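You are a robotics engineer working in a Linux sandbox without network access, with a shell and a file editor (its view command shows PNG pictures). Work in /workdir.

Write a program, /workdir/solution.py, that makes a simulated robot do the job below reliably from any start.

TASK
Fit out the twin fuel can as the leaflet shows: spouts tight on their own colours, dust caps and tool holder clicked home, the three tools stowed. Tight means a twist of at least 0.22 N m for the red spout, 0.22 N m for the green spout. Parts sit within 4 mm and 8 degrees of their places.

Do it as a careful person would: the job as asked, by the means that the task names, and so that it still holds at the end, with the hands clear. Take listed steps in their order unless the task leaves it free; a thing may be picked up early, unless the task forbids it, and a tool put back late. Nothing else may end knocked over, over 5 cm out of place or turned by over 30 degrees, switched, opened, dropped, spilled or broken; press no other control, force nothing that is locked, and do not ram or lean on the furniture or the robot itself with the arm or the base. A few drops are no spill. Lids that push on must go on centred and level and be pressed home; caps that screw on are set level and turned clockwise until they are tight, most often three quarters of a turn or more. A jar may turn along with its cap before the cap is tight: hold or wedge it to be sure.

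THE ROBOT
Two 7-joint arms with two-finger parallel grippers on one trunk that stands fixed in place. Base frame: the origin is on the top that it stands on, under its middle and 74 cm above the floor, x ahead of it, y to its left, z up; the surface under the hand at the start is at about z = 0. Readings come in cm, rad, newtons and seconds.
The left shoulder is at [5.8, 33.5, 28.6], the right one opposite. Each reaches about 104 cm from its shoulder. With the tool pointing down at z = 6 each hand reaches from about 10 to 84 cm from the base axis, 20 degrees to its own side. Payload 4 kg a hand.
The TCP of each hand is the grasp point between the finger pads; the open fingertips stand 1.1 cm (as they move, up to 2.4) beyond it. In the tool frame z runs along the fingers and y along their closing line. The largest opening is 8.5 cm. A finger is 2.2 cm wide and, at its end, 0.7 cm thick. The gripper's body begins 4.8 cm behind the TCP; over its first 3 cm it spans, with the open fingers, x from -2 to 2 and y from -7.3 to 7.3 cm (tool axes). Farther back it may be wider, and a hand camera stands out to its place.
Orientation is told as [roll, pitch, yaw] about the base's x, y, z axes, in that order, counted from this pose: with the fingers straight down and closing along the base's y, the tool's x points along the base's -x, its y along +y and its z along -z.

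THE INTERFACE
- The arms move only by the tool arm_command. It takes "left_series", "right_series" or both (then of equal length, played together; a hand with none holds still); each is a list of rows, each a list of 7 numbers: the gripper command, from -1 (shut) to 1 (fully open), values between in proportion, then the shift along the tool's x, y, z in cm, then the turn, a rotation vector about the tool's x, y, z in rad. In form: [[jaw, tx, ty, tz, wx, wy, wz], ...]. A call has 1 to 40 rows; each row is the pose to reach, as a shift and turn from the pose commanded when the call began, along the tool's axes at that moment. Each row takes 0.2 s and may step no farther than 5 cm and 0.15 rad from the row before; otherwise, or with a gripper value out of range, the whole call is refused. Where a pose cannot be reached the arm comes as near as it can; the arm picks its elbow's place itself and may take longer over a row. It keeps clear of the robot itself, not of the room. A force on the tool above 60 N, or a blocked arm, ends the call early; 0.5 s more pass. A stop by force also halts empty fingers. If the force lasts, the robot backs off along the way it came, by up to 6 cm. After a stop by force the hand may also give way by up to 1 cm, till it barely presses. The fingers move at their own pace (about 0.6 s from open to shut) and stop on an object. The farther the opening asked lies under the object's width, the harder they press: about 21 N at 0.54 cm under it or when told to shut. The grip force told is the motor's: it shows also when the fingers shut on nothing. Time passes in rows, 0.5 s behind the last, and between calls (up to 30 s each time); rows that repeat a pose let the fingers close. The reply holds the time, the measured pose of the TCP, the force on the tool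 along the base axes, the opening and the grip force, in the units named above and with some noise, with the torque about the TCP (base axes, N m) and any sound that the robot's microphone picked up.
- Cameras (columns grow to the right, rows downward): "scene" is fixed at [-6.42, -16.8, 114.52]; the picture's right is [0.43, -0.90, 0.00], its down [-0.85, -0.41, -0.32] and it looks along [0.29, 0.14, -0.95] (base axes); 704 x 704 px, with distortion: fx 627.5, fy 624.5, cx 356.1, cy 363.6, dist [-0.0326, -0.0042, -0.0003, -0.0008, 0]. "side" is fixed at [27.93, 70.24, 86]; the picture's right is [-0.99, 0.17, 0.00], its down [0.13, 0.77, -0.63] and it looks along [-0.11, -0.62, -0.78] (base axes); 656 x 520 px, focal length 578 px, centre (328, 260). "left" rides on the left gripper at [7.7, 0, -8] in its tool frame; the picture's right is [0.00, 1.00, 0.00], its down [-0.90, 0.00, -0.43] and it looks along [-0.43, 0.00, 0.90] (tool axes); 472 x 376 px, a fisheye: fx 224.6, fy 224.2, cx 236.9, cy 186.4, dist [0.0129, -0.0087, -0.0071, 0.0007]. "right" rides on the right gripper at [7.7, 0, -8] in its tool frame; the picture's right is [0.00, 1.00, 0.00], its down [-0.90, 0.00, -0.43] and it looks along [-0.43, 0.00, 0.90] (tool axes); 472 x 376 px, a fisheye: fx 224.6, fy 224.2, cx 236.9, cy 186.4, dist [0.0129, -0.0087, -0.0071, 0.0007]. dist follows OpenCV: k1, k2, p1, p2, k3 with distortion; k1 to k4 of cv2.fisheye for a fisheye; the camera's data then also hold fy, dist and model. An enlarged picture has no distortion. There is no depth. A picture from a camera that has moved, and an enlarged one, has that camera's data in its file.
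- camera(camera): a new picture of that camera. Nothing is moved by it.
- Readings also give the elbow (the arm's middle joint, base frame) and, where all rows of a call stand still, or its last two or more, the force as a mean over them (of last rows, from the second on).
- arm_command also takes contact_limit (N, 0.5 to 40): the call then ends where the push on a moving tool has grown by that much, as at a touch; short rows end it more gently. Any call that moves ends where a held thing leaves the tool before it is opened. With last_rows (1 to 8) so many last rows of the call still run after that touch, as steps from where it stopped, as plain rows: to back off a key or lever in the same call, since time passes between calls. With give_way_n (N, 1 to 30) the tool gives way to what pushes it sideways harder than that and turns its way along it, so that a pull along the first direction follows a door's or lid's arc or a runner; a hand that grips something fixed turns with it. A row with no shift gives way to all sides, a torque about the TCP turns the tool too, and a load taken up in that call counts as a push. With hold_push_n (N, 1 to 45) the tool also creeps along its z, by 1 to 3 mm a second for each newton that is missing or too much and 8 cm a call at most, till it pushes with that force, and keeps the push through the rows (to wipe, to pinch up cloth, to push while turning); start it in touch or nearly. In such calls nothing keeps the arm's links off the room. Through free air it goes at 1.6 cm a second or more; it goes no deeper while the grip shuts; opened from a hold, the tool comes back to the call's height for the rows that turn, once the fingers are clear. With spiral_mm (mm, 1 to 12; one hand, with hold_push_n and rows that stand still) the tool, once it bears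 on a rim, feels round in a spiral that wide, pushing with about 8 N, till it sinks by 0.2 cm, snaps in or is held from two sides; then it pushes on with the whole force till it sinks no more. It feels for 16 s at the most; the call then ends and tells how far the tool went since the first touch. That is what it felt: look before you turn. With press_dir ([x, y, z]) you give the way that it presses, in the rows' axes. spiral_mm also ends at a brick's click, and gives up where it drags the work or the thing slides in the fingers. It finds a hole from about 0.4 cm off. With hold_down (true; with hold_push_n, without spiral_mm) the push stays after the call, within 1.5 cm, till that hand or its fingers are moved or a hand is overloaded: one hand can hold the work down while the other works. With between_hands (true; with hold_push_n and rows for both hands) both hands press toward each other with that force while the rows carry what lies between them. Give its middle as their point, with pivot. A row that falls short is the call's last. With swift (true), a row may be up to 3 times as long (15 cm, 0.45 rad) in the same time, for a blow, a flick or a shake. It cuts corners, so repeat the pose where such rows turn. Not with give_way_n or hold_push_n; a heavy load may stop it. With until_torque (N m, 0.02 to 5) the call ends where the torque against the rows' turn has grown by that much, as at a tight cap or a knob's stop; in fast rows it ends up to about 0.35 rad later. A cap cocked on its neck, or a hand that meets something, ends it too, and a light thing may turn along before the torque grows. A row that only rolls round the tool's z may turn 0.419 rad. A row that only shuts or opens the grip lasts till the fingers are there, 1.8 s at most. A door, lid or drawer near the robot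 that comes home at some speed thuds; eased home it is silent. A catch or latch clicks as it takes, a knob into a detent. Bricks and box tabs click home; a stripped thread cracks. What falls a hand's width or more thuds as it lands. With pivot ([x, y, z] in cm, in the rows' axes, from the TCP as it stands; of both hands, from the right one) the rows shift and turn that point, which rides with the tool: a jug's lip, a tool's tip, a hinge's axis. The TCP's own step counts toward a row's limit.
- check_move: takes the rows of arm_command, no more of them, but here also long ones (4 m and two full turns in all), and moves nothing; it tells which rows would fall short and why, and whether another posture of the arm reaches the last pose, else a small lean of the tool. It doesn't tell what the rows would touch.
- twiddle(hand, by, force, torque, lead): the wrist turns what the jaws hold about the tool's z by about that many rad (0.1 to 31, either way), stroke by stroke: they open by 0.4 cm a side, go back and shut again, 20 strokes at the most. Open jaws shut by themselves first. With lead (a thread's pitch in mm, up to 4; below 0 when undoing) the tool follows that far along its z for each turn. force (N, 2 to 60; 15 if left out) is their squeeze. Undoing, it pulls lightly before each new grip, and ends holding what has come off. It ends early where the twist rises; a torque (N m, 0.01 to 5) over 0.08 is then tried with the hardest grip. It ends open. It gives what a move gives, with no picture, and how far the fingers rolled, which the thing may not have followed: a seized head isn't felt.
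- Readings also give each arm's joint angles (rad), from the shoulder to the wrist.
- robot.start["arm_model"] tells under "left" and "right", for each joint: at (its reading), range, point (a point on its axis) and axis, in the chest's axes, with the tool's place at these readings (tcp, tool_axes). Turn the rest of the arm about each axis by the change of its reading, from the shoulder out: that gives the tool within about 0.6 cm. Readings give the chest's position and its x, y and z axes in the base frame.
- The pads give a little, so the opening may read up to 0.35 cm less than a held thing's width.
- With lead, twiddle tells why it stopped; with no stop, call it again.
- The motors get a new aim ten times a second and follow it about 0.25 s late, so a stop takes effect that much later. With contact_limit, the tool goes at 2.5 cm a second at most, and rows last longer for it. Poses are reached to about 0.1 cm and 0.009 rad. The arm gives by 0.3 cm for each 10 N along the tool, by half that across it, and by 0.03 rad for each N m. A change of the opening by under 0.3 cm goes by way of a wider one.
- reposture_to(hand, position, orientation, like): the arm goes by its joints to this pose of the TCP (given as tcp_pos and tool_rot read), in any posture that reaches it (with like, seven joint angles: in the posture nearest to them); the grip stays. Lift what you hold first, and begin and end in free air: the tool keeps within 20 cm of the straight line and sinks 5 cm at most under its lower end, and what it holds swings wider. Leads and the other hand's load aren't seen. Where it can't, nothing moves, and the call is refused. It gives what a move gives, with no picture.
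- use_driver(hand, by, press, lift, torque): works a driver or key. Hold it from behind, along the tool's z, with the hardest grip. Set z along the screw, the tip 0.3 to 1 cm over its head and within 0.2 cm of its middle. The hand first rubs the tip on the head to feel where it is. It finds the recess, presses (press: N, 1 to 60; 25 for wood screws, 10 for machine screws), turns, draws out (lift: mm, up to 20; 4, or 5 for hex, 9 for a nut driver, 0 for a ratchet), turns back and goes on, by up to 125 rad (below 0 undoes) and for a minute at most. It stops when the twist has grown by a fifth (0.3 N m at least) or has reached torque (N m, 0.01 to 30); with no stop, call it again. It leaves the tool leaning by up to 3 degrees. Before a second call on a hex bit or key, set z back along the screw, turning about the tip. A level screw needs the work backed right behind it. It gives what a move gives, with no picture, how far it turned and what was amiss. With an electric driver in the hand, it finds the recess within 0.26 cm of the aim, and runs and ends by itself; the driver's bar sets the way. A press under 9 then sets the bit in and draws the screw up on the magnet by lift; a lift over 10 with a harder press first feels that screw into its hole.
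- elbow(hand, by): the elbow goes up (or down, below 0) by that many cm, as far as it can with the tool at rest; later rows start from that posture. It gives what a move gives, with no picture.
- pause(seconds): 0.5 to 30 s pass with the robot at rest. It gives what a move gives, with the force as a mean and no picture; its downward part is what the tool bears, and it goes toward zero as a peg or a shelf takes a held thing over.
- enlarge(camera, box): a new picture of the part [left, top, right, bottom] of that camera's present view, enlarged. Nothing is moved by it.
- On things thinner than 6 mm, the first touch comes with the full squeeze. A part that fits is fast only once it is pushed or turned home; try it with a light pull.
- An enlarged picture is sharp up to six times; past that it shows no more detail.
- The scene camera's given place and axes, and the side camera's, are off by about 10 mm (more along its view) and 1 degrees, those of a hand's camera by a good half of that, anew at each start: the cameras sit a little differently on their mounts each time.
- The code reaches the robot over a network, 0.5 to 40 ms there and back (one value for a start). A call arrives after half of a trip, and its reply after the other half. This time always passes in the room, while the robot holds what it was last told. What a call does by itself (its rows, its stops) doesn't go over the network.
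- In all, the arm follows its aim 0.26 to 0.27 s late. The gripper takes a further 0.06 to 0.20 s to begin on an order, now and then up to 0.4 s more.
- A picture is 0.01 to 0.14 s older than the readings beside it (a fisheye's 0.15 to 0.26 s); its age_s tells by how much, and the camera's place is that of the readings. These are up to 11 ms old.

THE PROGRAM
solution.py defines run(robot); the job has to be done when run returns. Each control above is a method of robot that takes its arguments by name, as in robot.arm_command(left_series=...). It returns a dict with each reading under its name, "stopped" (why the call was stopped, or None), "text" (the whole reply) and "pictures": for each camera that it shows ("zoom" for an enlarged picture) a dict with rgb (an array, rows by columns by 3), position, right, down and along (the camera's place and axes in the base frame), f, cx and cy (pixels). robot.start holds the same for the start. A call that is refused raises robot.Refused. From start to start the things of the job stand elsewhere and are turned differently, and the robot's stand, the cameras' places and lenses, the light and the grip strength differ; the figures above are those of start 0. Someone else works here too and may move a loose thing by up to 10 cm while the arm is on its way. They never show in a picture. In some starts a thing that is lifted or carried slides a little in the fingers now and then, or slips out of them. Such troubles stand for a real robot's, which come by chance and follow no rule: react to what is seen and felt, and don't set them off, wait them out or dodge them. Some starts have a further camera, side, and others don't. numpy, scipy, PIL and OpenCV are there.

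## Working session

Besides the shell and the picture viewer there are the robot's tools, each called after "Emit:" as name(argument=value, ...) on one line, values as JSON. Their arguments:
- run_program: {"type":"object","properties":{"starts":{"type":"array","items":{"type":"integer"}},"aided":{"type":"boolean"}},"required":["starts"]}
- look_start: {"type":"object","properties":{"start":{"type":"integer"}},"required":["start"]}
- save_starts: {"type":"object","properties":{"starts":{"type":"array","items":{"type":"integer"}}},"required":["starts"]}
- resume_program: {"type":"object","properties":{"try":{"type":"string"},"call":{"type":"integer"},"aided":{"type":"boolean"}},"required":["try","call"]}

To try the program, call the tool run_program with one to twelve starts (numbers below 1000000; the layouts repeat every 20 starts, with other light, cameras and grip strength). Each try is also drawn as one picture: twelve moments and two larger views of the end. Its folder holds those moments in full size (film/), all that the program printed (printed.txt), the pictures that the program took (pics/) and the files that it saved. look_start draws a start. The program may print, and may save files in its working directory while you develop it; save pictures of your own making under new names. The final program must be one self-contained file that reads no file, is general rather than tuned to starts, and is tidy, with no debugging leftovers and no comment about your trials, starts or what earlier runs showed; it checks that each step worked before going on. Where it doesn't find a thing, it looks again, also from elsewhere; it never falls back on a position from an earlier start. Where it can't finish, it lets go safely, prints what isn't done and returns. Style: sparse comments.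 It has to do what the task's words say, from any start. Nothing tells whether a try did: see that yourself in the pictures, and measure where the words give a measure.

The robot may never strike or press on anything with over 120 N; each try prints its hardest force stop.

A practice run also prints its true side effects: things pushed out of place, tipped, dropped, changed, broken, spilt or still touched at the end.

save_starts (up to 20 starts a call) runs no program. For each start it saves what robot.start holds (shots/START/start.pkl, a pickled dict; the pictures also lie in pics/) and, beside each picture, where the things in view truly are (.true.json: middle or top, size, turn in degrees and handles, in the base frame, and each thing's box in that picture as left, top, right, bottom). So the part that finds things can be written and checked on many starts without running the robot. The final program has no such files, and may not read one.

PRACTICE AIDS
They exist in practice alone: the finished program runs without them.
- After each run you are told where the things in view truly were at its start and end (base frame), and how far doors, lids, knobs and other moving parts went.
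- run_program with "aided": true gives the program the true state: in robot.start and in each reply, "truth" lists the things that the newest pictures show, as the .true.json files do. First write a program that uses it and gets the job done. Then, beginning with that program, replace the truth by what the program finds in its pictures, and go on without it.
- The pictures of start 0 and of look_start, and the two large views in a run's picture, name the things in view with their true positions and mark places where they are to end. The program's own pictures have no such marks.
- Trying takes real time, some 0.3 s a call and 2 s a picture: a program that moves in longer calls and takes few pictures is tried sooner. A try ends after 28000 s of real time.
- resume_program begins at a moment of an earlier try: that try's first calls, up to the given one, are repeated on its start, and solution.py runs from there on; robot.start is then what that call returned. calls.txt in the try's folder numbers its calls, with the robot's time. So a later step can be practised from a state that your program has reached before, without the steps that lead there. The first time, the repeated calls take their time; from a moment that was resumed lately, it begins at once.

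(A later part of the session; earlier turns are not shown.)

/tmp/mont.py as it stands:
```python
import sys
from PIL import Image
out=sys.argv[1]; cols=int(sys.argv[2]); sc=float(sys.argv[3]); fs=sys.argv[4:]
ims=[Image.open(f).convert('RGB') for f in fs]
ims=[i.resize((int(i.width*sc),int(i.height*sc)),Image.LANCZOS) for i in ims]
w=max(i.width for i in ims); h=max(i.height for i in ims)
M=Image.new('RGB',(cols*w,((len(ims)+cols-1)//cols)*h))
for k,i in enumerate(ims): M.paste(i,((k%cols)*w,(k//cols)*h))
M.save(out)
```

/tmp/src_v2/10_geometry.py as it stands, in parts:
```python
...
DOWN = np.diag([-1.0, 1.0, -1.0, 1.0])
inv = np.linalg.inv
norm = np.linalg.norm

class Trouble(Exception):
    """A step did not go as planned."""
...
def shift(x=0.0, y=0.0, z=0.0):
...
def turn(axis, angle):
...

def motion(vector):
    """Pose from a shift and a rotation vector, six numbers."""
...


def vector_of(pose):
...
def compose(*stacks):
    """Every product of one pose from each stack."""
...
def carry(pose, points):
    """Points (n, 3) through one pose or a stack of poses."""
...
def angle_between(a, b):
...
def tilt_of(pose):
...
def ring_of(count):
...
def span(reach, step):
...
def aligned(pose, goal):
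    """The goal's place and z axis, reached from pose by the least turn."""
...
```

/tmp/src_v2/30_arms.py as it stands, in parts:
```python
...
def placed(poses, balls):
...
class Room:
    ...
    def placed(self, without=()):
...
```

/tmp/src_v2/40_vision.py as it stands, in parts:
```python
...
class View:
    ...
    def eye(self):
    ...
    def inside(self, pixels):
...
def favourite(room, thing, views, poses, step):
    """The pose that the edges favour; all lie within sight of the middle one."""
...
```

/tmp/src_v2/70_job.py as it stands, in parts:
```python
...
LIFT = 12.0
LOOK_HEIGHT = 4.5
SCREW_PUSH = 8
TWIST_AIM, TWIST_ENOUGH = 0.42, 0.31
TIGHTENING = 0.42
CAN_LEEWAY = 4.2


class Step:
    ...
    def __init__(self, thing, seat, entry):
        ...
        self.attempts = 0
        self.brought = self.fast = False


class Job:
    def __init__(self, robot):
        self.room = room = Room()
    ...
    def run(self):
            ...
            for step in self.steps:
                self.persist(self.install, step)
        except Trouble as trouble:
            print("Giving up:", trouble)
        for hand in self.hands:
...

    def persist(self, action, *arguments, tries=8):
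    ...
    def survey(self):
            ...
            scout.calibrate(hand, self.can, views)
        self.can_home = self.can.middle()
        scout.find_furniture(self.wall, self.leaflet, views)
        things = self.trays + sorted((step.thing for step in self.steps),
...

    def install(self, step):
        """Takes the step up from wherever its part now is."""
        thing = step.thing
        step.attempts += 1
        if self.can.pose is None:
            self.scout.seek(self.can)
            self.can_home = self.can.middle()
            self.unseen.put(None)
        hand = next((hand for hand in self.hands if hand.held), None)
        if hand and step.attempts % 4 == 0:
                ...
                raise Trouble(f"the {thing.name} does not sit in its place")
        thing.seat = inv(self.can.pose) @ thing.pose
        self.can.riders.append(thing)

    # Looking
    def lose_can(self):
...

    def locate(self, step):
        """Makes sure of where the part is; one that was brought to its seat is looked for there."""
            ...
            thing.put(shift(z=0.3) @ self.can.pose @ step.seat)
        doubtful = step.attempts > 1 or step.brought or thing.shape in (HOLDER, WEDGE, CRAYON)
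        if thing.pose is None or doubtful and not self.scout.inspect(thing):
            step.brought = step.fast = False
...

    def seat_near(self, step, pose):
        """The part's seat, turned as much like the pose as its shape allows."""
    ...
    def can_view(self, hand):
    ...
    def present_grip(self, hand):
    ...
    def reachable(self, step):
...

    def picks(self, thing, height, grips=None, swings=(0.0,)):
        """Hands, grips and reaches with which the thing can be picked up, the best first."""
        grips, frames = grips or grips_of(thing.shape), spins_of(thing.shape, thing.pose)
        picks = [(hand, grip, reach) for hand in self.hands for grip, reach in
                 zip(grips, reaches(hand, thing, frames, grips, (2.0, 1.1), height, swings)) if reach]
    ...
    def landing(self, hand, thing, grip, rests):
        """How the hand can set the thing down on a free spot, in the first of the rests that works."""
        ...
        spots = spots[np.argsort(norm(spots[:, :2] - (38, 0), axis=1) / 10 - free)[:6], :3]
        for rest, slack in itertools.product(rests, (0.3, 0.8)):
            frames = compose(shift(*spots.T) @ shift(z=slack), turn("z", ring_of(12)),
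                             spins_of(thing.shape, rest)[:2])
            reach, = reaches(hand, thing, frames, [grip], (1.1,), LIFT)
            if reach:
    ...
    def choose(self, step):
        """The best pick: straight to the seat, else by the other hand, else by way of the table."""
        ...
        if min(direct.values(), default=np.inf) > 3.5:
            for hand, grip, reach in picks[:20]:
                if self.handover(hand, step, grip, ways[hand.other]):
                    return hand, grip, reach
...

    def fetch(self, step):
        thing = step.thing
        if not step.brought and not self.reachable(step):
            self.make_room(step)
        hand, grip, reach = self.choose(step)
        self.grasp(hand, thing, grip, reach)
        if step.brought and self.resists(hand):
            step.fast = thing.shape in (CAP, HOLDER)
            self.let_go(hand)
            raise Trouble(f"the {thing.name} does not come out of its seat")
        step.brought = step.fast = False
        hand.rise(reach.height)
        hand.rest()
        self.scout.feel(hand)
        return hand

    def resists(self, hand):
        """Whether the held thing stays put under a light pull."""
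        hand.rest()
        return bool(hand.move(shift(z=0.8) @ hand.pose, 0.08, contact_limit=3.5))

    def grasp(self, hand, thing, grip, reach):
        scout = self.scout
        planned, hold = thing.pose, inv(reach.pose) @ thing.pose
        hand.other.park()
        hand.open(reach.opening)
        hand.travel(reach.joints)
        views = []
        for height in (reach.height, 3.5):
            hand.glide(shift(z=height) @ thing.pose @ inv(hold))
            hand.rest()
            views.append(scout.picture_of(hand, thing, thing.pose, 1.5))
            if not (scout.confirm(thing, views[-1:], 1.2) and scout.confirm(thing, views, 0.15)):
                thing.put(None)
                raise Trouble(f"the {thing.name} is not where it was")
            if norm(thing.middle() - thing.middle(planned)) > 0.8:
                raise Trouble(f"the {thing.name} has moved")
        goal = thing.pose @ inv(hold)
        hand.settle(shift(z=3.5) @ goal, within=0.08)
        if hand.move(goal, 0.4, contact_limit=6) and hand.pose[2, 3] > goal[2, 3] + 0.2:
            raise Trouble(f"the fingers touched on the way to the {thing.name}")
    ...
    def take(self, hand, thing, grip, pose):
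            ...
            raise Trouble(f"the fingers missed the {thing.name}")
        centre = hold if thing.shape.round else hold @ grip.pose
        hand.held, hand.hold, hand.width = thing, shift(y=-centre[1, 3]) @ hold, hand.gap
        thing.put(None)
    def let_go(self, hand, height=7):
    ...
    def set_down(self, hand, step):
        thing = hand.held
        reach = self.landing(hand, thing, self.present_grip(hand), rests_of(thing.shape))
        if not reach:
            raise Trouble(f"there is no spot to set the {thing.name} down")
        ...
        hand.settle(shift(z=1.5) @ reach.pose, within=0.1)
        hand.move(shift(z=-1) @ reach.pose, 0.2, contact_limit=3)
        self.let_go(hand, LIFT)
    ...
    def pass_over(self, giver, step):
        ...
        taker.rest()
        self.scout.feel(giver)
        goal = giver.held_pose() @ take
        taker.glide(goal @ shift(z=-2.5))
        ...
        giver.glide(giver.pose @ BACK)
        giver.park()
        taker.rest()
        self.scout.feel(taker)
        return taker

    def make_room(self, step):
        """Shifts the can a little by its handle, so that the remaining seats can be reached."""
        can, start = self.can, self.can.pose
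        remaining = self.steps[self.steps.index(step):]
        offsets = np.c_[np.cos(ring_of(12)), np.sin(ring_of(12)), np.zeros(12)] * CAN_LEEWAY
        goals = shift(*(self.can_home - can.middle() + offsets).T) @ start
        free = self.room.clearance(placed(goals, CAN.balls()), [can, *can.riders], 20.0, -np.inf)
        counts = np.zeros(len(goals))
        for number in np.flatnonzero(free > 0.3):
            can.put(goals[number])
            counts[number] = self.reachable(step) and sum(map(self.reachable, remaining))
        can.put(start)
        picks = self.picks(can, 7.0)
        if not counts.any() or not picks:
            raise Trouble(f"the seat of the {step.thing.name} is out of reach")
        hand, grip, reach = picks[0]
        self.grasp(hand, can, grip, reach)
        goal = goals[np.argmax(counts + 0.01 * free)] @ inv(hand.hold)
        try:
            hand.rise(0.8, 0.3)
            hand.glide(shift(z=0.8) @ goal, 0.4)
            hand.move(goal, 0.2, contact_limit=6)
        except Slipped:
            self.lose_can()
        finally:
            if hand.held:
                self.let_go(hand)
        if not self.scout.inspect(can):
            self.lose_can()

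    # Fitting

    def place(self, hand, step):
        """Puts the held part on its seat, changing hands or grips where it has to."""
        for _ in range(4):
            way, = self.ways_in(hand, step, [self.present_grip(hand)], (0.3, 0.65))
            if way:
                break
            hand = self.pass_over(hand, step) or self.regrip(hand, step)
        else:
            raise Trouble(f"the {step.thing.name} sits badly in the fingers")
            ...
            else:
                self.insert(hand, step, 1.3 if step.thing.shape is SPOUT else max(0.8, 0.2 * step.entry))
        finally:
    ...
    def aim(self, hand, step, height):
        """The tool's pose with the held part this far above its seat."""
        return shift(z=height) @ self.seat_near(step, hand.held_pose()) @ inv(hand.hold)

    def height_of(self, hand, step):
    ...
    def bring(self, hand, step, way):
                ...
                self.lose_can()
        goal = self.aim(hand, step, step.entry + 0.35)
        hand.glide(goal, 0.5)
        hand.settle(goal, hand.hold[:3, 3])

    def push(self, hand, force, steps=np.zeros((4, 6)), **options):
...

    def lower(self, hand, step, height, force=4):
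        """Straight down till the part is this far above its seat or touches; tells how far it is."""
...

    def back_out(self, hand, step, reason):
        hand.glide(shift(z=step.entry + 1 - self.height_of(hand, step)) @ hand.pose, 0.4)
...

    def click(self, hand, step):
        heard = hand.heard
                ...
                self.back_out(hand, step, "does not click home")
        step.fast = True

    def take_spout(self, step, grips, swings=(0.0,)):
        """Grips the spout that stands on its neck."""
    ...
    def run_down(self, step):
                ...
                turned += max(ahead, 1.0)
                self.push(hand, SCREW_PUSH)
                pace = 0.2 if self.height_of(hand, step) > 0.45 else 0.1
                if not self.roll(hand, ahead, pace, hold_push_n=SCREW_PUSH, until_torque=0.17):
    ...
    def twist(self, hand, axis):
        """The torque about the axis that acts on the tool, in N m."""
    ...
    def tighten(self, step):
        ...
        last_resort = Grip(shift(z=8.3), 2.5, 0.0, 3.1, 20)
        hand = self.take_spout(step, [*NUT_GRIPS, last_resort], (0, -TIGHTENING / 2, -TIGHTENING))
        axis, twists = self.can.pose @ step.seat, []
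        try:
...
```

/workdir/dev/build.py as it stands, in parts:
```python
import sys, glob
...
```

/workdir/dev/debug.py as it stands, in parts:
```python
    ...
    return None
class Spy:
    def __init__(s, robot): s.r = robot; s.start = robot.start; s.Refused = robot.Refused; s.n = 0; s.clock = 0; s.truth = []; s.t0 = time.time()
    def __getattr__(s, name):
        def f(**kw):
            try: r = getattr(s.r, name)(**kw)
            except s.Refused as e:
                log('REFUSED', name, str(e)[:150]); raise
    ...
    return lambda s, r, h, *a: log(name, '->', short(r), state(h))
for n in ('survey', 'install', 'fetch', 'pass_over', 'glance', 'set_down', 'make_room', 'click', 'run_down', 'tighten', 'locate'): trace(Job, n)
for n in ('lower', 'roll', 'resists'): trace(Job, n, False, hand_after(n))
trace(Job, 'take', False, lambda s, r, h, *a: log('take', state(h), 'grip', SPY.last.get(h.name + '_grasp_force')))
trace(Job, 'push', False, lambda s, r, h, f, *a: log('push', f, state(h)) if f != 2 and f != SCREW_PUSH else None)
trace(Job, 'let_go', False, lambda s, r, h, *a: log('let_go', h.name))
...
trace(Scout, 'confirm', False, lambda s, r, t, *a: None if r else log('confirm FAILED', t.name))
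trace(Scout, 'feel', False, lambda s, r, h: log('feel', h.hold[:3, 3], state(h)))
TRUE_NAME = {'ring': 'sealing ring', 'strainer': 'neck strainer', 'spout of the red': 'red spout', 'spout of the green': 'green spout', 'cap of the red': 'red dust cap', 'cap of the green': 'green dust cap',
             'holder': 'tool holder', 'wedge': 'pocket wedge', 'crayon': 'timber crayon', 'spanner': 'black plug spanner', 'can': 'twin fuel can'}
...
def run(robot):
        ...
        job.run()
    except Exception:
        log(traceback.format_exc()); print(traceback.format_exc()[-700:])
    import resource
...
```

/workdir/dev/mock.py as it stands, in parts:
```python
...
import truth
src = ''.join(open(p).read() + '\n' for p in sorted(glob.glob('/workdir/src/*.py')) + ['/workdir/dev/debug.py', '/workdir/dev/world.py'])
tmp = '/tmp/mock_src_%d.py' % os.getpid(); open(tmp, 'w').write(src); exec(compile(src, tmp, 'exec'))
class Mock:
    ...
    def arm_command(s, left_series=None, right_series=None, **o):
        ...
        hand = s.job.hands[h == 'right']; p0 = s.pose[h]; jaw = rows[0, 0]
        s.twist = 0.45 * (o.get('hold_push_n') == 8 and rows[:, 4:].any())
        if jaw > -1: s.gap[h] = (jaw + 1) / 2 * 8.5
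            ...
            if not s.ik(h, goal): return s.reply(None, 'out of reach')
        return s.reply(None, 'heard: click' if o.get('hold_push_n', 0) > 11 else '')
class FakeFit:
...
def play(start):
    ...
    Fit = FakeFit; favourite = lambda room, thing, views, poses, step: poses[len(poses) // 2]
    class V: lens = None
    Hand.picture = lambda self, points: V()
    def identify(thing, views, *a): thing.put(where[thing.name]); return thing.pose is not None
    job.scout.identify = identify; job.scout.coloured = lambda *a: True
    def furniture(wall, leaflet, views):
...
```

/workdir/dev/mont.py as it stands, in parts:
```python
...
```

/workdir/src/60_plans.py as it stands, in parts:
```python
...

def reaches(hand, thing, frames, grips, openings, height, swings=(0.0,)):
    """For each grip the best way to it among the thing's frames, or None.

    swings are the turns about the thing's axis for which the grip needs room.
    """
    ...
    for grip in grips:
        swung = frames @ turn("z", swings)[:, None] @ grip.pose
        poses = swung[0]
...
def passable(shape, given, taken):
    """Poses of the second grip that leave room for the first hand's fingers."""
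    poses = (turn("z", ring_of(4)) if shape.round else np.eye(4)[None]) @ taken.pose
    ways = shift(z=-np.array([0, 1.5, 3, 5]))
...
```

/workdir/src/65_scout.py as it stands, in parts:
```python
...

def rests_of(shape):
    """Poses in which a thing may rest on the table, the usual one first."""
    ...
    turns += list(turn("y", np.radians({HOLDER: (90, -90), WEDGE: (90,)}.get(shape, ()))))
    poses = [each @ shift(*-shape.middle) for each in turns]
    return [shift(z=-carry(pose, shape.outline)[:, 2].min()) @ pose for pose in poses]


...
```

```bash
cd /workdir && cp src/70_job.py /tmp/70_job_v2.py && python - <<'EOF'
import re
p='src/70_job.py'; s=open(p).read()
def rep(a,b,n=1):
    global s
    assert s.count(a)==n,(a,s.count(a))
    s=s.replace(a,b)
rep('''SCREW_PUSH = 8
TWIST_AIM, TWIST_ENOUGH = 0.42, 0.31
TIGHTENING = 0.42
CAN_LEEWAY = 4.2
''','''EASING = np.array([0.9, 0.7, 0.5, 0.35, 0.2, 0.05, -0.1, -0.3, -0.6, -1.0, -1.5])
SCREW_PUSH, TIGHTENING_PUSH = 8, 13
TWIST_AIM, TWIST_ENOUGH = 0.4, 0.3
TIGHTENING = 0.3
CAN_LEEWAY = 4.2
''')
rep('''        self.brought = self.fast = False


class Job''','''        self.brought = self.fast = False
        self.offset = np.zeros(2)


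class Job''')
rep('''                self.persist(self.install, step)
        except''','''                self.persist(self.install, step)
            self.persist(self.put_back, tries=3)
        except''')
rep('''        self.can_home = self.can.middle()
        scout.find_furniture''','''        self.can_home = self.can.pose
        scout.find_furniture''')
rep('''        step.attempts += 1
        if self.can.pose is None:
            self.scout.seek(self.can)
            self.can_home = self.can.middle()
            self.unseen.put(None)
''','''        step.attempts += 1
        self.find_can()
''')
rep('''        thing.seat = inv(self.can.pose) @ thing.pose
        self.can.riders.append(thing)
''','''        thing.seat = step.seat if step.fast else inv(self.can.pose) @ thing.pose
        thing.put(self.can.pose @ thing.seat)
        self.can.riders.append(thing)
''')
rep('''    def locate(self, step):''','''    def find_can(self):
        if self.can.pose is None:
            self.scout.seek(self.can)
            self.unseen.put(None)
            if self.can_strayed()[0] > CAN_LEEWAY + 1.5:
                self.can_home = self.can.pose

    def can_strayed(self):
        """How far the can is shifted and turned from where it stood."""
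        can, home = self.can, self.can_home
        return norm(can.middle() - can.middle(home)), angle_between(can.pose[:3, 0], home[:3, 0])

    def locate(self, step):''')
rep("thing.shape in (HOLDER, WEDGE, CRAYON)\n","thing.shape in (HOLDER, WEDGE, CRAYON, SPANNER)\n")
rep('''        thing = step.thing
        views = [self.scout.picture_of(hand, thing, thing.pose, 1.5), self.can_view(hand)]
        self.scout.confirm(self.can, views, 0.6)
''','''        thing, can = step.thing, self.can
        views = [self.scout.picture_of(hand, thing, thing.pose, 1.5), self.can_view(hand)]
        if thing.shape is SPOUT:
            dragged = can.pose @ step.seat @ turn("z", span(0.18, 0.015) - 0.15) @ inv(step.seat)
            can.put(favourite(self.room, can, views, dragged, 0.25))
        if not self.scout.confirm(can, views, 0.6):
            return False
''')
rep('''        for rest, slack in itertools.product(rests, (0.3, 0.8)):
            frames = compose(shift(*spots.T) @ shift(z=slack), turn("z", ring_of(12)),
                             spins_of(thing.shape, rest)[:2])
''','''        for rest, slack in itertools.product(rests, (0.3, 0.8, 1.6)):
            spins = spins_of(thing.shape, rest)[:2]
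            frames = compose(shift(*spots.T) @ shift(z=slack), turn("z", ring_of(12)), np.array([rest, *spins]))
''')
rep("for hand, grip, reach in picks[:20]:\n                if self.handover","for hand, grip, reach in picks[:60]:\n                if self.handover")
rep('''        centre = hold if thing.shape.round else hold @ grip.pose
''','''        if thing.shape.round:
            hold = hold @ turn("z", np.arctan2(-hold[1, 0], hold[1, 1]))
        centre = hold if thing.shape.round else hold @ grip.pose
''')
rep('''        reach = self.landing(hand, thing, self.present_grip(hand), rests_of(thing.shape))
''','''        rests = [*rests_of(thing.shape), resting(thing.shape, DOWN @ hand.hold)]
        reach = self.landing(hand, thing, self.present_grip(hand), rests)
''')
rep("hand.move(shift(z=-1) @ reach.pose, 0.2, contact_limit=3)","hand.move(shift(z=-1.8) @ reach.pose, 0.2, contact_limit=3)")
rep("        self.scout.feel(giver)\n","        self.scout.feel(giver, taker)\n")
rep('''        giver.park()
        taker.rest()
        self.scout.feel(taker)
        return taker
''','''        giver.rest()
        self.scout.feel(taker, giver)
        giver.park()
        return taker
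''')
a=s.index('    def make_room'); b=s.index('    # Fitting')
s=s[:a]+'''    def make_room(self, step):
        """Shifts the can a little, so that the remaining seats can be reached."""
        can, start = self.can, self.can.pose
        remaining = self.steps[self.steps.index(step):]
        goals = shift(*circle(CAN_LEEWAY, 0, step=9)[:, :3].T) @ self.can_home
        free = self.room.clearance(placed(goals, CAN.balls()), [can, *can.riders], 20.0, -np.inf)
        counts = np.zeros(len(goals))
        for number in np.flatnonzero(free > 0.3):
            can.put(goals[number])
            counts[number] = self.reachable(step) and sum(map(self.reachable, remaining))
        can.put(start)
        if not counts.any():
            raise Trouble(f"the seat of the {step.thing.name} is out of reach")
        self.move_can(goals[np.argmax(counts + 0.01 * free)])

    def put_back(self):
        """Brings the can back if the work has shifted or turned it far."""
        self.find_can()
        distance, angle = self.can_strayed()
        if distance > CAN_LEEWAY + 0.4 or angle > 0.42:
            self.move_can(self.can_home)

    def move_can(self, pose):
        picks = self.picks(self.can, 7.0)
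        if not picks:
            raise Trouble("no hand reaches the can's handle")
        hand, grip, reach = picks[0]
        self.grasp(hand, self.can, grip, reach)
        goal = pose @ inv(hand.hold)
        try:
            hand.rise(0.8, 0.3)
            hand.glide(shift(z=0.8) @ goal, 0.4)
            hand.move(goal, 0.2, contact_limit=6)
        except Slipped:
            self.lose_can()
        finally:
            if hand.held:
                self.let_go(hand)
        if not self.scout.inspect(self.can):
            self.lose_can()

'''+s[b:]
rep("max(0.8, 0.2 * step.entry)","max(0.9, 0.2 * step.entry)")
rep("return shift(z=height) @ self.seat_near(step, hand.held_pose()) @ inv(hand.hold)","return shift(*step.offset, height) @ self.seat_near(step, hand.held_pose()) @ inv(hand.hold)")
rep('''        goal = self.aim(hand, step, step.entry + 0.35)
        hand.glide(goal, 0.5)
        hand.settle(goal, hand.hold[:3, 3])
''','''        hand.settle(self.aim(hand, step, step.entry + 1.2), hand.hold[:3, 3], 0.06)
''')
a=s.index('    def back_out'); b=s.index('    def click')
s=s[:a]+'''    def ease_in(self, hand, step, enough):
        """Down in small steps, each lined up anew; tells whether the part got past the mouth."""
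        for height in step.entry + EASING:
            if height < enough or hand.move(self.aim(hand, step, height), 0.2, contact_limit=2.5):
                break
        return self.height_of(hand, step) < step.entry - 0.45

    def back_out(self, hand, step, reason):
        above = shift(z=step.entry + 1.2 - self.height_of(hand, step)) @ hand.pose
        if not hand.move(above, 0.3, contact_limit=4) and step.thing.shape is RING:
            hand.rest()
            self.scout.feel(hand)
            lean = hand.held_pose()[:2, 2]
            caught = -lean if norm(lean) > 0.04 else hand.pose[:2, 1] * (-1) ** step.attempts
            caught = caught / norm(caught)
            step.offset += caught * (0.12 - step.offset @ caught)
        raise Trouble(f"the {step.thing.name} {reason}")

    def insert(self, hand, step, enough):
        """Lowers the part, feeling for the way in where it catches."""
        if self.ease_in(hand, step, enough) and self.lower(hand, step, -0.3) < enough:
            return
        if step.thing.shape is not RING:
            self.push(hand, 6, spiral_mm=3)
            if self.height_of(hand, step) < enough or self.lower(hand, step, -0.3, 6) < enough:
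                return
        self.back_out(hand, step, "catches on its way in")

'''+s[b:]
a=s.index('            self.push(hand, SCREW_PUSH)\n            for _ in range(round'); b=s.index('        step.fast = True\n        return hand')
s=s[:a]+'''            self.push(hand, TIGHTENING_PUSH)
            for _ in range(round(TIGHTENING / 0.03)):
                poses = axis @ turn("z", [-0.015, -0.03, -0.03, -0.03]) @ inv(axis) @ hand.pose
                self.push(hand, TIGHTENING_PUSH, [vector_of(inv(hand.pose) @ pose) for pose in poses])
                twists.append(self.twist(hand, axis))
                hand.rest()
                twists.append(self.twist(hand, axis))
                if len(twists) > 2 and np.mean(twists[-2:]) > TWIST_AIM:
                    break
            self.push(hand, 2)
        finally:
            if hand.held:
                self.let_go(hand, LIFT)
        if np.mean(twists[-2:]) < TWIST_AIM and sorted(twists)[-3] < TWIST_ENOUGH:
            raise Trouble(f"the {step.thing.name} does not come tight")
'''+s[b:]
open(p,'w').write(s)

p='src/65_scout.py'; s=open(p).read()
rep('''    poses = [each @ shift(*-shape.middle) for each in turns]
    return [shift(z=-carry(pose, shape.outline)[:, 2].min()) @ pose for pose in poses]
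''','''    return [resting(shape, each) for each in turns]
''')
rep('''def rests_of(shape):''','''def resting(shape, pose):
    """The thing turned as in the pose, with its middle above the origin and touching the table."""
    pose = shift(*-carry(pose, shape.middle[None])[0]) @ pose
    return shift(z=-carry(pose, shape.outline)[:, 2].min()) @ pose


def rests_of(shape):''')
open(p,'w').write(s)
EOF
cat runs/030*65*/log.txt | sed -n '325,345p' | cut -c1-220; cat /tmp/tw.py
```

```text
 566  924 1923   fetch dust cap of the red side
 566  924 1928    choose right lean 0 w 2.5 open 4.5 cost 0.4
 574  950 1953     fit135 dust cap of th v1 sup 0.87 n 97 mid [22.23 32.17  1.6 ] tilt 0.1  moved 0.09 err [ 0.03 -0.13  0.  ] true tilt 0 yaw -90.0
 574  950 1954     fit136 dust cap of th v1 sup 0.87 n 97 mid [22.23 32.17  1.6 ] tilt 0.1  moved 0.00 err [ 0.03 -0.13 -0.  ] true tilt 0 yaw -90.0
 577  953 1958     fit137 dust cap of th v1 sup 0.89 n 97 mid [22.22 32.18  1.59] tilt 0.1  moved 0.02 err [ 0.02 -0.12 -0.01] true tilt 0 yaw -90.0
 577  953 1958     fit138 dust cap of th v2 sup 0.93 n 194 mid [22.22 32.17  1.56] tilt 0.1  moved 0.03 err [ 0.02 -0.13 -0.04] true tilt 0 yaw -90.0
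 585  961 1967    take r [22.21 32.17  3.25] tilt 0 F[-0.18  0.58  1.46] T[-0.02 -0.01 -0.05] gap 2.46 q7 -0.48 held [22.2  32.19  0.5 ] tilt 0.5 grip 20.6
 588  966 1975     fit139 dust cap of th v1 sup 0.51 n 82 mid [22.24 32.08 13.45] tilt 7.0  moved 0.06 err [ 0.04 -0.02 -0.05] true tilt 23 yaw -84.0
 588  966 1975     fit140 dust cap of th v1 sup 0.80 n 74 mid [22.17 32.01 13.45] tilt 22.9  moved 0.12 err [-0.03 -0.09 -0.05] true tilt 23 yaw -84.0
 588  966 1975    feel [-0.53  0.02  2.7 ] r [22.22 32.11 15.14] tilt 0 F[-0.25 -0.05 -2.09] T[-0.04  0.19 -0.03] gap 2.43 q7 -0.45 held [21.93 31.66 12.44] tilt 22.9
 588  966 1976   bring right dust cap of the red side .
 592  973 1992     fit141 dust cap of th v1 sup 0.32 n 76 mid [15.21  6.76 32.93] tilt 0.5  moved 0.07 err [ 0.01 -0.04  0.03] true tilt 41 yaw -18.0
 592  973 1992     fit142 dust cap of th v1 sup 0.46 n 74 mid [15.03  7.18 32.47] tilt 0.8  moved 0.63 err [-0.17  0.38 -0.43] true tilt 41 yaw -18.0
 592  973 1992     !! feel the dust cap of the red side is not seen in the fingers
 592  973 1992    !! bring the dust cap of the red side is not seen in the fingers
 592  973 1992   !! install the dust cap of the red side is not seen in the fingers
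 592  973 1992  SNAP 592 dust cap of the red side
 592  973 1992  install dust cap of the red side
 592  973 1992   bring right dust cap of the red side .
 596  976 2000     fit143 dust cap of th v1 sup 0.41 n 77 mid [15.18  6.7  33.39] tilt 3.0  moved 0.39 err [-0.02  0.    0.39] true tilt 41 yaw -17.0
 596  976 2000     fit144 dust cap of th v1 sup 0.46 n 74 mid [14.96  7.07 32.57] tilt 0.9  moved 0.67 err [-0.24  0.37 -0.43] true tilt 41 yaw -17.0
import re,sys,glob
for f in sorted(glob.glob('runs/%s_start*/log.txt'%sys.argv[1])):
    print('==',f)
    mode=None; out=''
    lasty=None; cany=None
    for l in open(f):
        m=re.search(r'fit\d+ (spout of the .|can) .*true tilt \S+ yaw (\S+)',l)
        if m:
            if m[1]=='can':
                if m[2]!=cany: out+=' can:'+m[2]; cany=m[2]
            elif mode and m[2]!=lasty: out+=' sp:'+m[2]; lasty=m[2]
        if ' install ' in l and '!!' not in l:
            if out.strip() and mode: print(out)
            out=''; mode='spout' in l; lasty=None; cany=None
        if ' run_down ' in l and '!!' not in l: out+=' |RD'; lasty=None
        if ' tighten ' in l and '!!' not in l: out+=' |TI'; lasty=None
        if ' take ' in l and mode and re.search(r'gap (4|5)\.',l): out+=' take '+re.search(r'T\[.*?\]',l)[0]+' g'+l.split()[-1]
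        if ' twist ' in l: out+=' '+l.split()[4]
```

```bash
cd /workdir && python dev/mont.py /tmp/m.png 2 1.2 runs/030_start65/fits/135.jpg runs/030_start65/fits/137.jpg runs/030_start65/fits/139.jpg 2>&1 | tail -1; grep -n "identify" runs/030_start65/log.txt | cut -c1-140 | head -16; python - <<'EOF'
import json,glob
for s in (5,):
    f=glob.glob(f'/workdir/shots/{s}/pics/*scene*.true.json')
    d=json.load(open(f[0]))
    for t in (d if isinstance(d,list) else d['things']):
        if any(k in t['name'] for k in ('cap','tray','ring','strainer')): print({k:v for k,v in t.items() if k not in('box',)})
EOF
```

```text
3:  30   55   86   identify can True [23.26 10.79 10.8 ]
18:  80  156  285   identify blue tray True [36.41 37.25  0.6 ]
20:  80  156  290   identify tool tray True [ 36.63 -19.45   1.  ]
22:  80  156  316   identify tool holder True [ 45.06 -24.89   5.31]
24:  80  156  319   identify spout of the red side True [43.01 41.46  5.36]
26:  80  156  323   identify spout of the green side True [65.06 35.42  4.98]
28:  80  156  352   identify spanner True [ 32.58 -12.53   1.56]
30:  80  156  384   identify wedge True [ 29.71 -26.13   2.08]
33:  80  156  389   identify strainer of the red side True [34.52 38.06  2.21]
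35:  80  156  393   identify strainer of the green side True [56.85 40.4   1.8 ]
37:  80  156  422   identify crayon True [ 29.33 -19.74   2.04]
40:  80  156  435   identify sealing ring of the red side True [27.65 41.53  1.35]
42:  80  156  445   identify sealing ring of the green side True [27.66 33.12  1.37]
44:  80  156  449   identify dust cap of the red side True [22.29 32.16  1.67]
46:  80  156  454   identify dust cap of the green side True [56.29 13.32  1.25]
383: 615 1009 2051     identify dust cap of the red side False 
{'name': 'sealing ring', 'centre': [27.7, 41.7, 1.5], 'size': [5.2, 5.2, 0.6], 'yaw': -90.0, 'tilt': 0, 'foot_top_z': [1.2, 1.8]}
{'name': 'neck strainer', 'centre': [56.8, 40.6, 1.8], 'size': [3.8, 3.8, 3.6], 'yaw': 18.0, 'tilt': 0, 'foot_top_z': [0.0, 3.6]}
{'name': 'sealing ring', 'centre': [27.7, 33.3, 1.5], 'size': [5.2, 5.2, 0.6], 'yaw': -90.0, 'tilt': 0, 'foot_top_z': [1.2, 1.8]}
{'name': 'neck strainer', 'centre': [34.5, 38.2, 2.2], 'size': [3.8, 3.8, 3.6], 'yaw': 73.0, 'tilt': 0, 'foot_top_z': [0.4, 4.0]}
{'name': 'red dust cap', 'centre': [22.2, 32.3, 1.6], 'size': [2.5, 2.5, 2.2], 'yaw': -90.0, 'tilt': 0, 'foot_top_z': [0.5, 2.7]}
{'name': 'green dust cap', 'centre': [56.4, 13.4, 1.1], 'size': [2.5, 2.5, 2.2], 'yaw': -153.0, 'tilt': 0, 'foot_top_z': [0.0, 2.2]}
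{'name': 'blue fittings tray', 'centre': [36.6, 37.5, 0.6], 'size': [20.0, 29.0, 1.2], 'yaw': -90.0, 'tilt': 0, 'foot_top_z': [0.0, 1.2]}
{'name': 'beige tool tray', 'centre': [36.6, -19.5, 0.8], 'size': [24.6, 29.0, 1.6], 'yaw': -90.0, 'tilt': 0, 'foot_top_z': [0.0, 1.6]}
```

View /tmp/m.png

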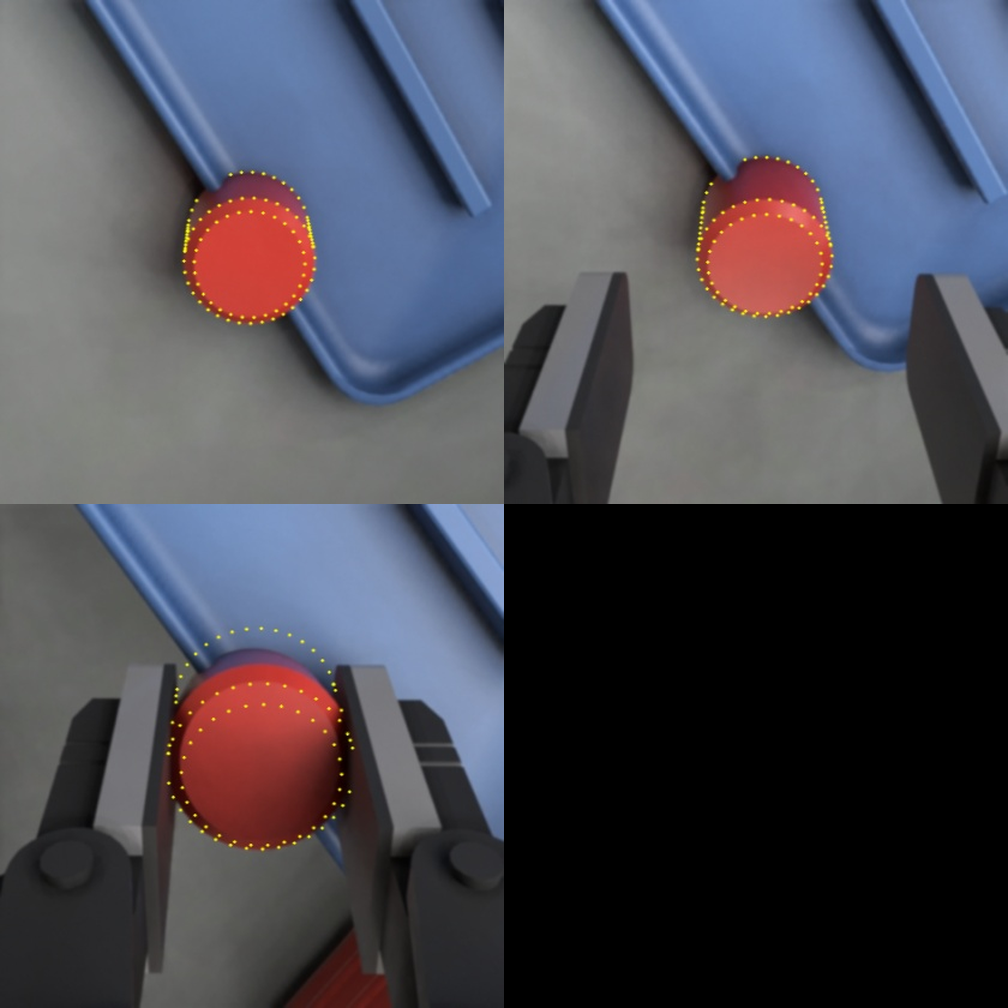

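```bash
cd /workdir && python - <<'EOF'
p='src/70_job.py'; s=open(p).read()
def rep(a,b,n=1):
    global s
    assert s.count(a)==n,(a,s.count(a))
    s=s.replace(a,b)
rep('''    def picks(self, thing, height, grips=None, swings=(0.0,)):
        """Hands, grips and reaches with which the thing can be picked up, the best first."""
        grips, frames = grips or grips_of(thing.shape), spins_of(thing.shape, thing.pose)
''','''    def picks(self, thing, height, grips=None, swings=(0.0,), frames=None):
        """Hands, grips and reaches with which the thing can be picked up, the best first."""
        grips = grips or grips_of(thing.shape)
        frames = spins_of(thing.shape, thing.pose) if frames is None else frames
''')
a=s.index('    def fetch(self'); b=s.index('    def resists')
s=s[:a]+'''    def fetch(self, step):
        thing = step.thing
        if not step.brought and not self.reachable(step):
            self.make_room(step)
        hand = self.pry(thing)
        if not hand:
            hand, grip, reach = self.choose(step)
            self.grasp(hand, thing, grip, reach)
        if step.brought and self.resists(hand):
            step.fast = thing.shape in (CAP, HOLDER)
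            self.let_go(hand)
            raise Trouble(f"the {thing.name} does not come out of its seat")
        step.brought = step.fast = False
        hand.rise(1.5, 0.5)
        hand.rest(1.5)
        if thing.shape in (RING, STRAINER, CAP) and hand.force[2] < -0.8:
            hand.move(shift(z=-1.5) @ hand.pose, 0.2, contact_limit=3)
            self.let_go(hand)
            raise Trouble(f"something clings to the {thing.name}")
        hand.rise(LIFT - 1.5)
        hand.rest()
        self.scout.feel(hand)
        return hand

    def pry(self, thing):
        """Levers out a cap that is wedged over a tray's rim; tells which hand then holds it."""
        for tray in self.trays if thing.shape is CAP else ():
            local = (inv(tray.pose) @ thing.pose)[:3, 3] if tray.pose is not None else np.full(3, 99)
            margins = tray.shape.high - np.abs(local)
            axis = margins[:2].argmin()
            if not (-0.7 < margins[axis] < 1.2 and margins[2] > 0.2 and tilt_of(thing.pose) < 0.4):
                continue
            x, y = -np.sign(local[axis]) * tray.pose[:2, axis]
            frame = aligned(turn("z", np.arctan2(-x, y)), thing.pose)
            for hand, grip, reach in self.picks(thing, LIFT, frames=frame @ turn("z", ring_of(2)))[:1]:
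                self.grasp(hand, thing, grip, reach)
                foot = frame @ shift(y=thing.shape.high[1])
                for _ in range(4):
                    self.push_round(hand, 8, foot @ turn("y", np.pi / 2), np.linspace(-0.03, -0.14, 5))
                return hand
        return None

'''+s[b:]
rep('''    def lower(self, hand''','''    def push_round(self, hand, force, frame, angles):
        """Turns the tool about the frame's z axis while it pushes down."""
        poses = inv(hand.pose) @ frame @ turn("z", angles) @ inv(frame) @ hand.pose
        self.push(hand, force, [vector_of(pose) for pose in poses])

    def lower(self, hand''')
rep('''                poses = axis @ turn("z", [-0.015, -0.03, -0.03, -0.03]) @ inv(axis) @ hand.pose
                self.push(hand, TIGHTENING_PUSH, [vector_of(inv(hand.pose) @ pose) for pose in poses])
''','''                self.push_round(hand, TIGHTENING_PUSH, axis, [-0.015, -0.03, -0.03, -0.03])
''')
open(p,'w').write(s)

p='dev/debug.py'; s=open(p).read()
rep("            try: r = getattr(s.r, name)(**kw)\n","            if time.time() - s.t0 > CAP_S: raise KeyboardInterrupt('real-time cap')\n            try: r = getattr(s.r, name)(**kw)\n")
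rep("class Spy:","CAP_S = 4500\nclass Spy:")
rep("    except Exception:\n        log(traceback","    except (Exception, KeyboardInterrupt):\n        log(traceback")
rep("'tighten', 'locate'): trace(Job, n)","'tighten', 'locate', 'move_can', 'back_out'): trace(Job, n)")
rep("for n in ('lower', 'roll', 'resists')","for n in ('lower', 'roll', 'resists', 'ease_in')")
rep("if f != 2 and f != SCREW_PUSH else None)","if f not in (2, SCREW_PUSH, TIGHTENING_PUSH) else None)\ntrace(Job, 'push_round', False, lambda s, r, h, f, *a: log('pry', state(h)) if f == 8 else None)\ntrace(Job, 'can_strayed', False, lambda s, r: log('strayed', np.array(r)))")
rep("lambda s, r, h: log('feel'","lambda s, r, h, *a: log('feel'")
rep("TRUE_NAME = {","""old_ease = Job.ease_in
def new_ease(self, hand, step, enough):
    errs = []; aim = self.aim
    def spy(h, st, height):
        g = aim(h, st, height); errs.append('%.2f' % norm((g @ h.hold - h.held_pose())[:2, 3])); return g
    self.aim = spy
    try: return old_ease(self, hand, step, enough)
    finally: del self.aim; log('ease', *errs)
Job.ease_in = new_ease
TRUE_NAME = {""")
open(p,'w').write(s)

p='dev/mock.py'; s=open(p).read()
rep("s.twist = 0.45 * (o.get('hold_push_n') == 8 and rows[:, 4:].any())","s.twist = 0.45 * (o.get('hold_push_n') == 13 and rows[:, 4:].any())")
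rep("if o.get('hold_push_n', 0) > 11 else ''","if o.get('hold_push_n', 0) in (12, 18) else ''")
rep("    class V: lens = None\n","    class V:\n        lens = None\n        def eye(self): return np.array([0, 0, 50.0])\n")
open(p,'w').write(s)
EOF
export OMP_NUM_THREADS=1 OPENBLAS_NUM_THREADS=1; nproc; (python dev/mock.py 5 0 1 2 3 4 6 7 8 9 > /tmp/m1.txt 2>&1 &) ; timeout 560 python dev/mock.py 10 11 12 13 14 15 16 17 18 19 > /tmp/m2.txt 2>&1; cat /tmp/m1.txt /tmp/m2.txt | cut -c1-200
```

```text
1
--- 5
Trying again: the right arm fell short
Trying again: the right arm fell short
Trying again: the right arm fell short
Trying again: the right arm fell short
Trying again: the right arm fell short
Trying again: the right arm fell short
Trying again: the right arm fell short
Giving up: the right arm fell short
The right hand is not clear: the right arm fell short
Not fitted: dust cap of the red side, dust cap of the green side, tool holder, wedge, crayon, spanner
   calls 379 34 s
--- 0
The can is fitted out.
   calls 626 83 s
--- 1
The can is fitted out.
   calls 597 78 s
--- 2
The can is fitted out.
   calls 626 70 s
--- 3
The can is fitted out.
   calls 629 67 s
--- 4
The can is fitted out.
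   calls 620 66 s
--- 6
The can is fitted out.
   calls 615 52 s
--- 7
The can is fitted out.
   calls 607 60 s
--- 8
--- 10
The can is fitted out.
   calls 619 78 s
--- 11
The can is fitted out.
   calls 624 84 s
--- 12
The can is fitted out.
   calls 659 85 s
--- 13
The can is fitted out.
   calls 612 65 s
--- 14
The can is fitted out.
   calls 606 65 s
--- 15
The can is fitted out.
   calls 626 59 s
--- 16
The can is fitted out.
   calls 627 63 s
--- 17
```

```bash
cd /workdir && grep -n "dust cap of the red" -A6 /tmp/mock/5/log.txt | sed -n '4,40p' | cut -c1-190; grep -l make_room /tmp/mock/*/log.txt; for i in $(seq 0 19); do echo -n "$i:p$(grep -c pass_over /tmp/mock/$i/log.txt)s$(grep -c set_down /tmp/mock/$i/log.txt) "; done
```

```text
151: 355  355   32   fetch dust cap of the red side
152- 366  366   33    take r [22.2 32.3  3.3] tilt 0 F[0. 0. 0.] T[0. 0. 0.] gap 2.5 q7 0.08 held [22.2 32.3  0.5] tilt 0.0 grip None
153- 367  367   33    pry r [22.6  32.3   3.44] tilt 8 F[0. 0. 0.] T[0. 0. 0.] gap 2.5 q7 0.18 held [22.21 32.3   0.67] tilt 8.0
154- 368  368   33    pry r [23.02 32.3   3.53] tilt 16 F[0. 0. 0.] T[0. 0. 0.] gap 2.5 q7 0.27 held [22.25 32.3   0.85] tilt 16.0
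155- 369  369   33    pry r [23.45 32.3   3.56] tilt 24 F[0. 0. 0.] T[0. 0. 0.] gap 2.5 q7 0.35 held [22.31 32.3   1.01] tilt 24.1
156- 370  370   33      arm_command ['out of reach']
157- 370  370   33    pry r [23.88 32.3   3.53] tilt 32 F[0. 0. 0.] T[0. 0. 0.] gap 2.5 q7 0.42 held [22.39 32.3   1.16] tilt 32.1
/tmp/mock/12/log.txt
0:p3s0 1:p2s0 2:p3s0 3:p3s0 4:p3s0 5:p0s0 6:p3s0 7:p2s0 8:p2s0 9:p2s0 10:p3s0 11:p3s0 12:p4s0 13:p3s0 14:p2s0 15:p3s0 16:p3s0 17:p3s0 18:p3s0 19:p3s0 
```

```bash
cd /workdir && python - <<'EOF'
def rep(a,b,n=1):
    global s
    assert s.count(a)==n,(a,s.count(a))
    s=s.replace(a,b)
p='src/60_plans.py'; s=open(p).read()
rep("def reaches(hand, thing, frames, grips, openings, height, swings=(0.0,)):","def reaches(hand, thing, frames, grips, openings, height, swings=STILL):")
rep("swings are the turns about the thing's axis for which the grip needs room.","swings are the motions of the gripped thing for which the hand needs room.")
rep('swung = frames @ turn("z", swings)[:, None] @ grip.pose','swung = swings[:, None] @ frames @ grip.pose')
open(p,'w').write(s)
p='src/10_geometry.py'; s=open(p).read()
rep("inv = np.linalg.inv\n","STILL = np.eye(4)[None]\ninv = np.linalg.inv\n")
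rep('''def motion(vector):''','''def turn_about(frame, angle):
    """Turns about the frame's z axis."""
    return frame @ turn("z", angle) @ inv(frame)


def motion(vector):''')
open(p,'w').write(s)
p='src/60_plans.py'; s=open(p).read()
rep('(turn("z", ring_of(4)) if shape.round else np.eye(4)[None]) @ taken.pose','(turn("z", ring_of(4)) if shape.round else STILL) @ taken.pose')
open(p,'w').write(s)
p='src/70_job.py'; s=open(p).read()
rep("swings=(0.0,), frames=None","swings=STILL, frames=None")
rep("def take_spout(self, step, grips, swings=(0.0,)):","def take_spout(self, step, grips, swings=STILL):")
rep('''        hand = self.take_spout(step, [*NUT_GRIPS, last_resort], (0, -TIGHTENING / 2, -TIGHTENING))
''','''        swings = turn_about(step.thing.pose, np.linspace(0, -TIGHTENING, 3))
        hand = self.take_spout(step, [*NUT_GRIPS, last_resort], swings)
''')
rep('''        poses = inv(hand.pose) @ frame @ turn("z", angles) @ inv(frame) @ hand.pose
''','''        poses = inv(hand.pose) @ turn_about(frame, angles) @ hand.pose
''')
rep('''            dragged = can.pose @ step.seat @ turn("z", span(0.18, 0.015) - 0.15) @ inv(step.seat)
''','''            dragged = turn_about(can.pose @ step.seat, span(0.18, 0.015) - 0.15) @ can.pose
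''')
a=s.index('    def pry(self'); b=s.index('    def resists')
s=s[:a]+'''    def astride(self, thing):
        """For a cap that is wedged over a tray's rim, its frame with y toward the tray's inside."""
        for tray in self.trays:
            if thing.shape is CAP and tray.pose is not None and tilt_of(thing.pose) < 0.4:
                local = (inv(tray.pose) @ thing.pose)[:3, 3]
                margins = tray.shape.high - np.abs(local)
                axis = margins[:2].argmin()
                if -0.7 < margins[axis] < 1.2 and margins[2] > 0.2:
                    x, y = -np.sign(local[axis]) * tray.pose[:2, axis]
                    return aligned(turn("z", np.arctan2(-x, y)), thing.pose)
        return None

    def pry(self, thing, frame):
        """Takes the wedged cap and levers it over its foot, which holds the tray down."""
        foot = frame @ shift(y=thing.shape.high[1]) @ turn("y", np.pi / 2)
        picks = self.picks(thing, LIFT, None, turn_about(foot, [0, -0.25, -0.5]), frame @ turn("z", ring_of(2)))
        if not picks:
            raise Trouble(f"the {thing.name} is wedged where no hand can free it")
        hand, grip, reach = picks[0]
        self.grasp(hand, thing, grip, reach)
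        for _ in range(4):
            self.push_round(hand, 8, foot, np.linspace(-0.03, -0.14, 5))
        return hand

'''+s[b:]
rep('''        hand = self.pry(thing)
        if not hand:
            hand, grip, reach = self.choose(step)
            self.grasp(hand, thing, grip, reach)
''','''        wedged = self.astride(thing)
        if wedged is None:
            hand, grip, reach = self.choose(step)
            self.grasp(hand, thing, grip, reach)
        else:
            hand = self.pry(thing, wedged)
''')
open(p,'w').write(s)
EOF
export OMP_NUM_THREADS=1 OPENBLAS_NUM_THREADS=1; cat /tmp/m1.txt | tail -5; timeout 560 python dev/mock.py 5 17 18 19 2>&1 | cut -c1-200;  grep -n "dust cap of the red" -A6 /tmp/mock/5/log.txt | sed -n '4,30p' | cut -c1-190
```

```text
   calls 607 60 s
--- 8
The can is fitted out.
   calls 614 58 s
--- 9
--- 5
The can is fitted out.
   calls 602 74 s
--- 17
The can is fitted out.
   calls 617 78 s
--- 18
The can is fitted out.
   calls 609 76 s
--- 19
The can is fitted out.
   calls 622 77 s
151: 355  355   34   fetch dust cap of the red side
152- 366  366   37    take r [22.2  31.91  3.25] tilt 15 F[0. 0. 0.] T[0. 0. 0.] gap 2.5 q7 0.01 held [22.2 32.3  0.5] tilt 0.0 grip None
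153- 367  367   37    pry r [22.6  31.91  3.39] tilt 17 F[0. 0. 0.] T[0. 0. 0.] gap 2.5 q7 0.13 held [22.21 32.3   0.67] tilt 8.0
154- 368  368   37    pry r [23.01 31.91  3.49] tilt 22 F[0. 0. 0.] T[0. 0. 0.] gap 2.5 q7 0.23 held [22.25 32.3   0.85] tilt 16.0
155- 369  369   37    pry r [23.43 31.91  3.52] tilt 28 F[0. 0. 0.] T[0. 0. 0.] gap 2.5 q7 0.32 held [22.31 32.3   1.01] tilt 24.1
156- 370  370   37    pry r [23.85 31.91  3.49] tilt 35 F[0. 0. 0.] T[0. 0. 0.] gap 2.5 q7 0.39 held [22.39 32.3   1.16] tilt 32.1
157- 374  374   37    feel [-0.34 -0.    2.75] r [23.85 31.91 15.49] tilt 35 F[0. 0. 0.] T[0. 0. 0.] gap 2.5 q7 0.30 held [22.39 32.3  13.16] tilt 32.1
158: 374  374   37   bring right dust cap of the red side .
159- 377  377   37    feel [-0.34 -0.    2.75] r [14.67  9.15 34.65] tilt 15 F[0. 0. 0.] T[0. 0. 0.] gap 2.5 q7 0.96 held [14.39  9.42 31.9 ] tilt 0.0
160- 379  379   37    feel [-0.34 -0.    2.75] r [14.67  9.15 31.35] tilt 15 F[0. 0. 0.] T[0. 0. 0.] gap 2.5 q7 0.95 held [14.39  9.42 28.6 ] tilt 0.0
161- 379  379   37   brought r [14.67  9.15 31.35] tilt 15 F[0. 0. 0.] T[0. 0. 0.] gap 2.5 q7 0.95 held [14.39  9.42 28.6 ] tilt 0.0
162: 379  379   37   click right dust cap of the red side
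163- 388  388   37    ease_in -> . r [14.67  9.15 29.55] tilt 15 F[0. 0. 0.] T[0. 0. 0.] gap 2.5 q7 0.95 held [14.39  9.42 26.8 ] tilt 0.0
164- 388  388   37    ease 0.00 0.00 0.00 0.00 0.00 0.00 0.00 0.00 0.00
165- 389  389   37    lower -> 0.06 r [14.67  9.15 28.65] tilt 15 F[0. 0. 0.] T[0. 0. 0.] gap 2.5 q7 0.95 held [14.39  9.42 25.91] tilt 0.0
166- 390  390   37     arm_command ['heard: click']
167- 390  390   37    push 12 r [14.67  9.15 28.65] tilt 15 F[0. 0. 0.] T[0. 0. 0.] gap 2.5 q7 0.95 held [14.39  9.42 25.91] tilt 0.0
168- 393  393   37   let_go right
169: 393  393   37   glance right dust cap of the red side
170- 393  393   37    sits True [0. 0. 0.] rot [ 0.  0. -0.]
171- 393  393   37  SNAP 393 dust cap of the green side
172- 393  393   37  install dust cap of the green side
173- 393  393   37   locate dust cap of the green side
174- 393  393   37   fetch dust cap of the green side
175- 393  393   41    choose right lean 15 w 2.5 open 4.5 cost 0.2
```

```bash
cd /workdir && python dev/build.py dev/debug.py
```

```text
2420 lines
```

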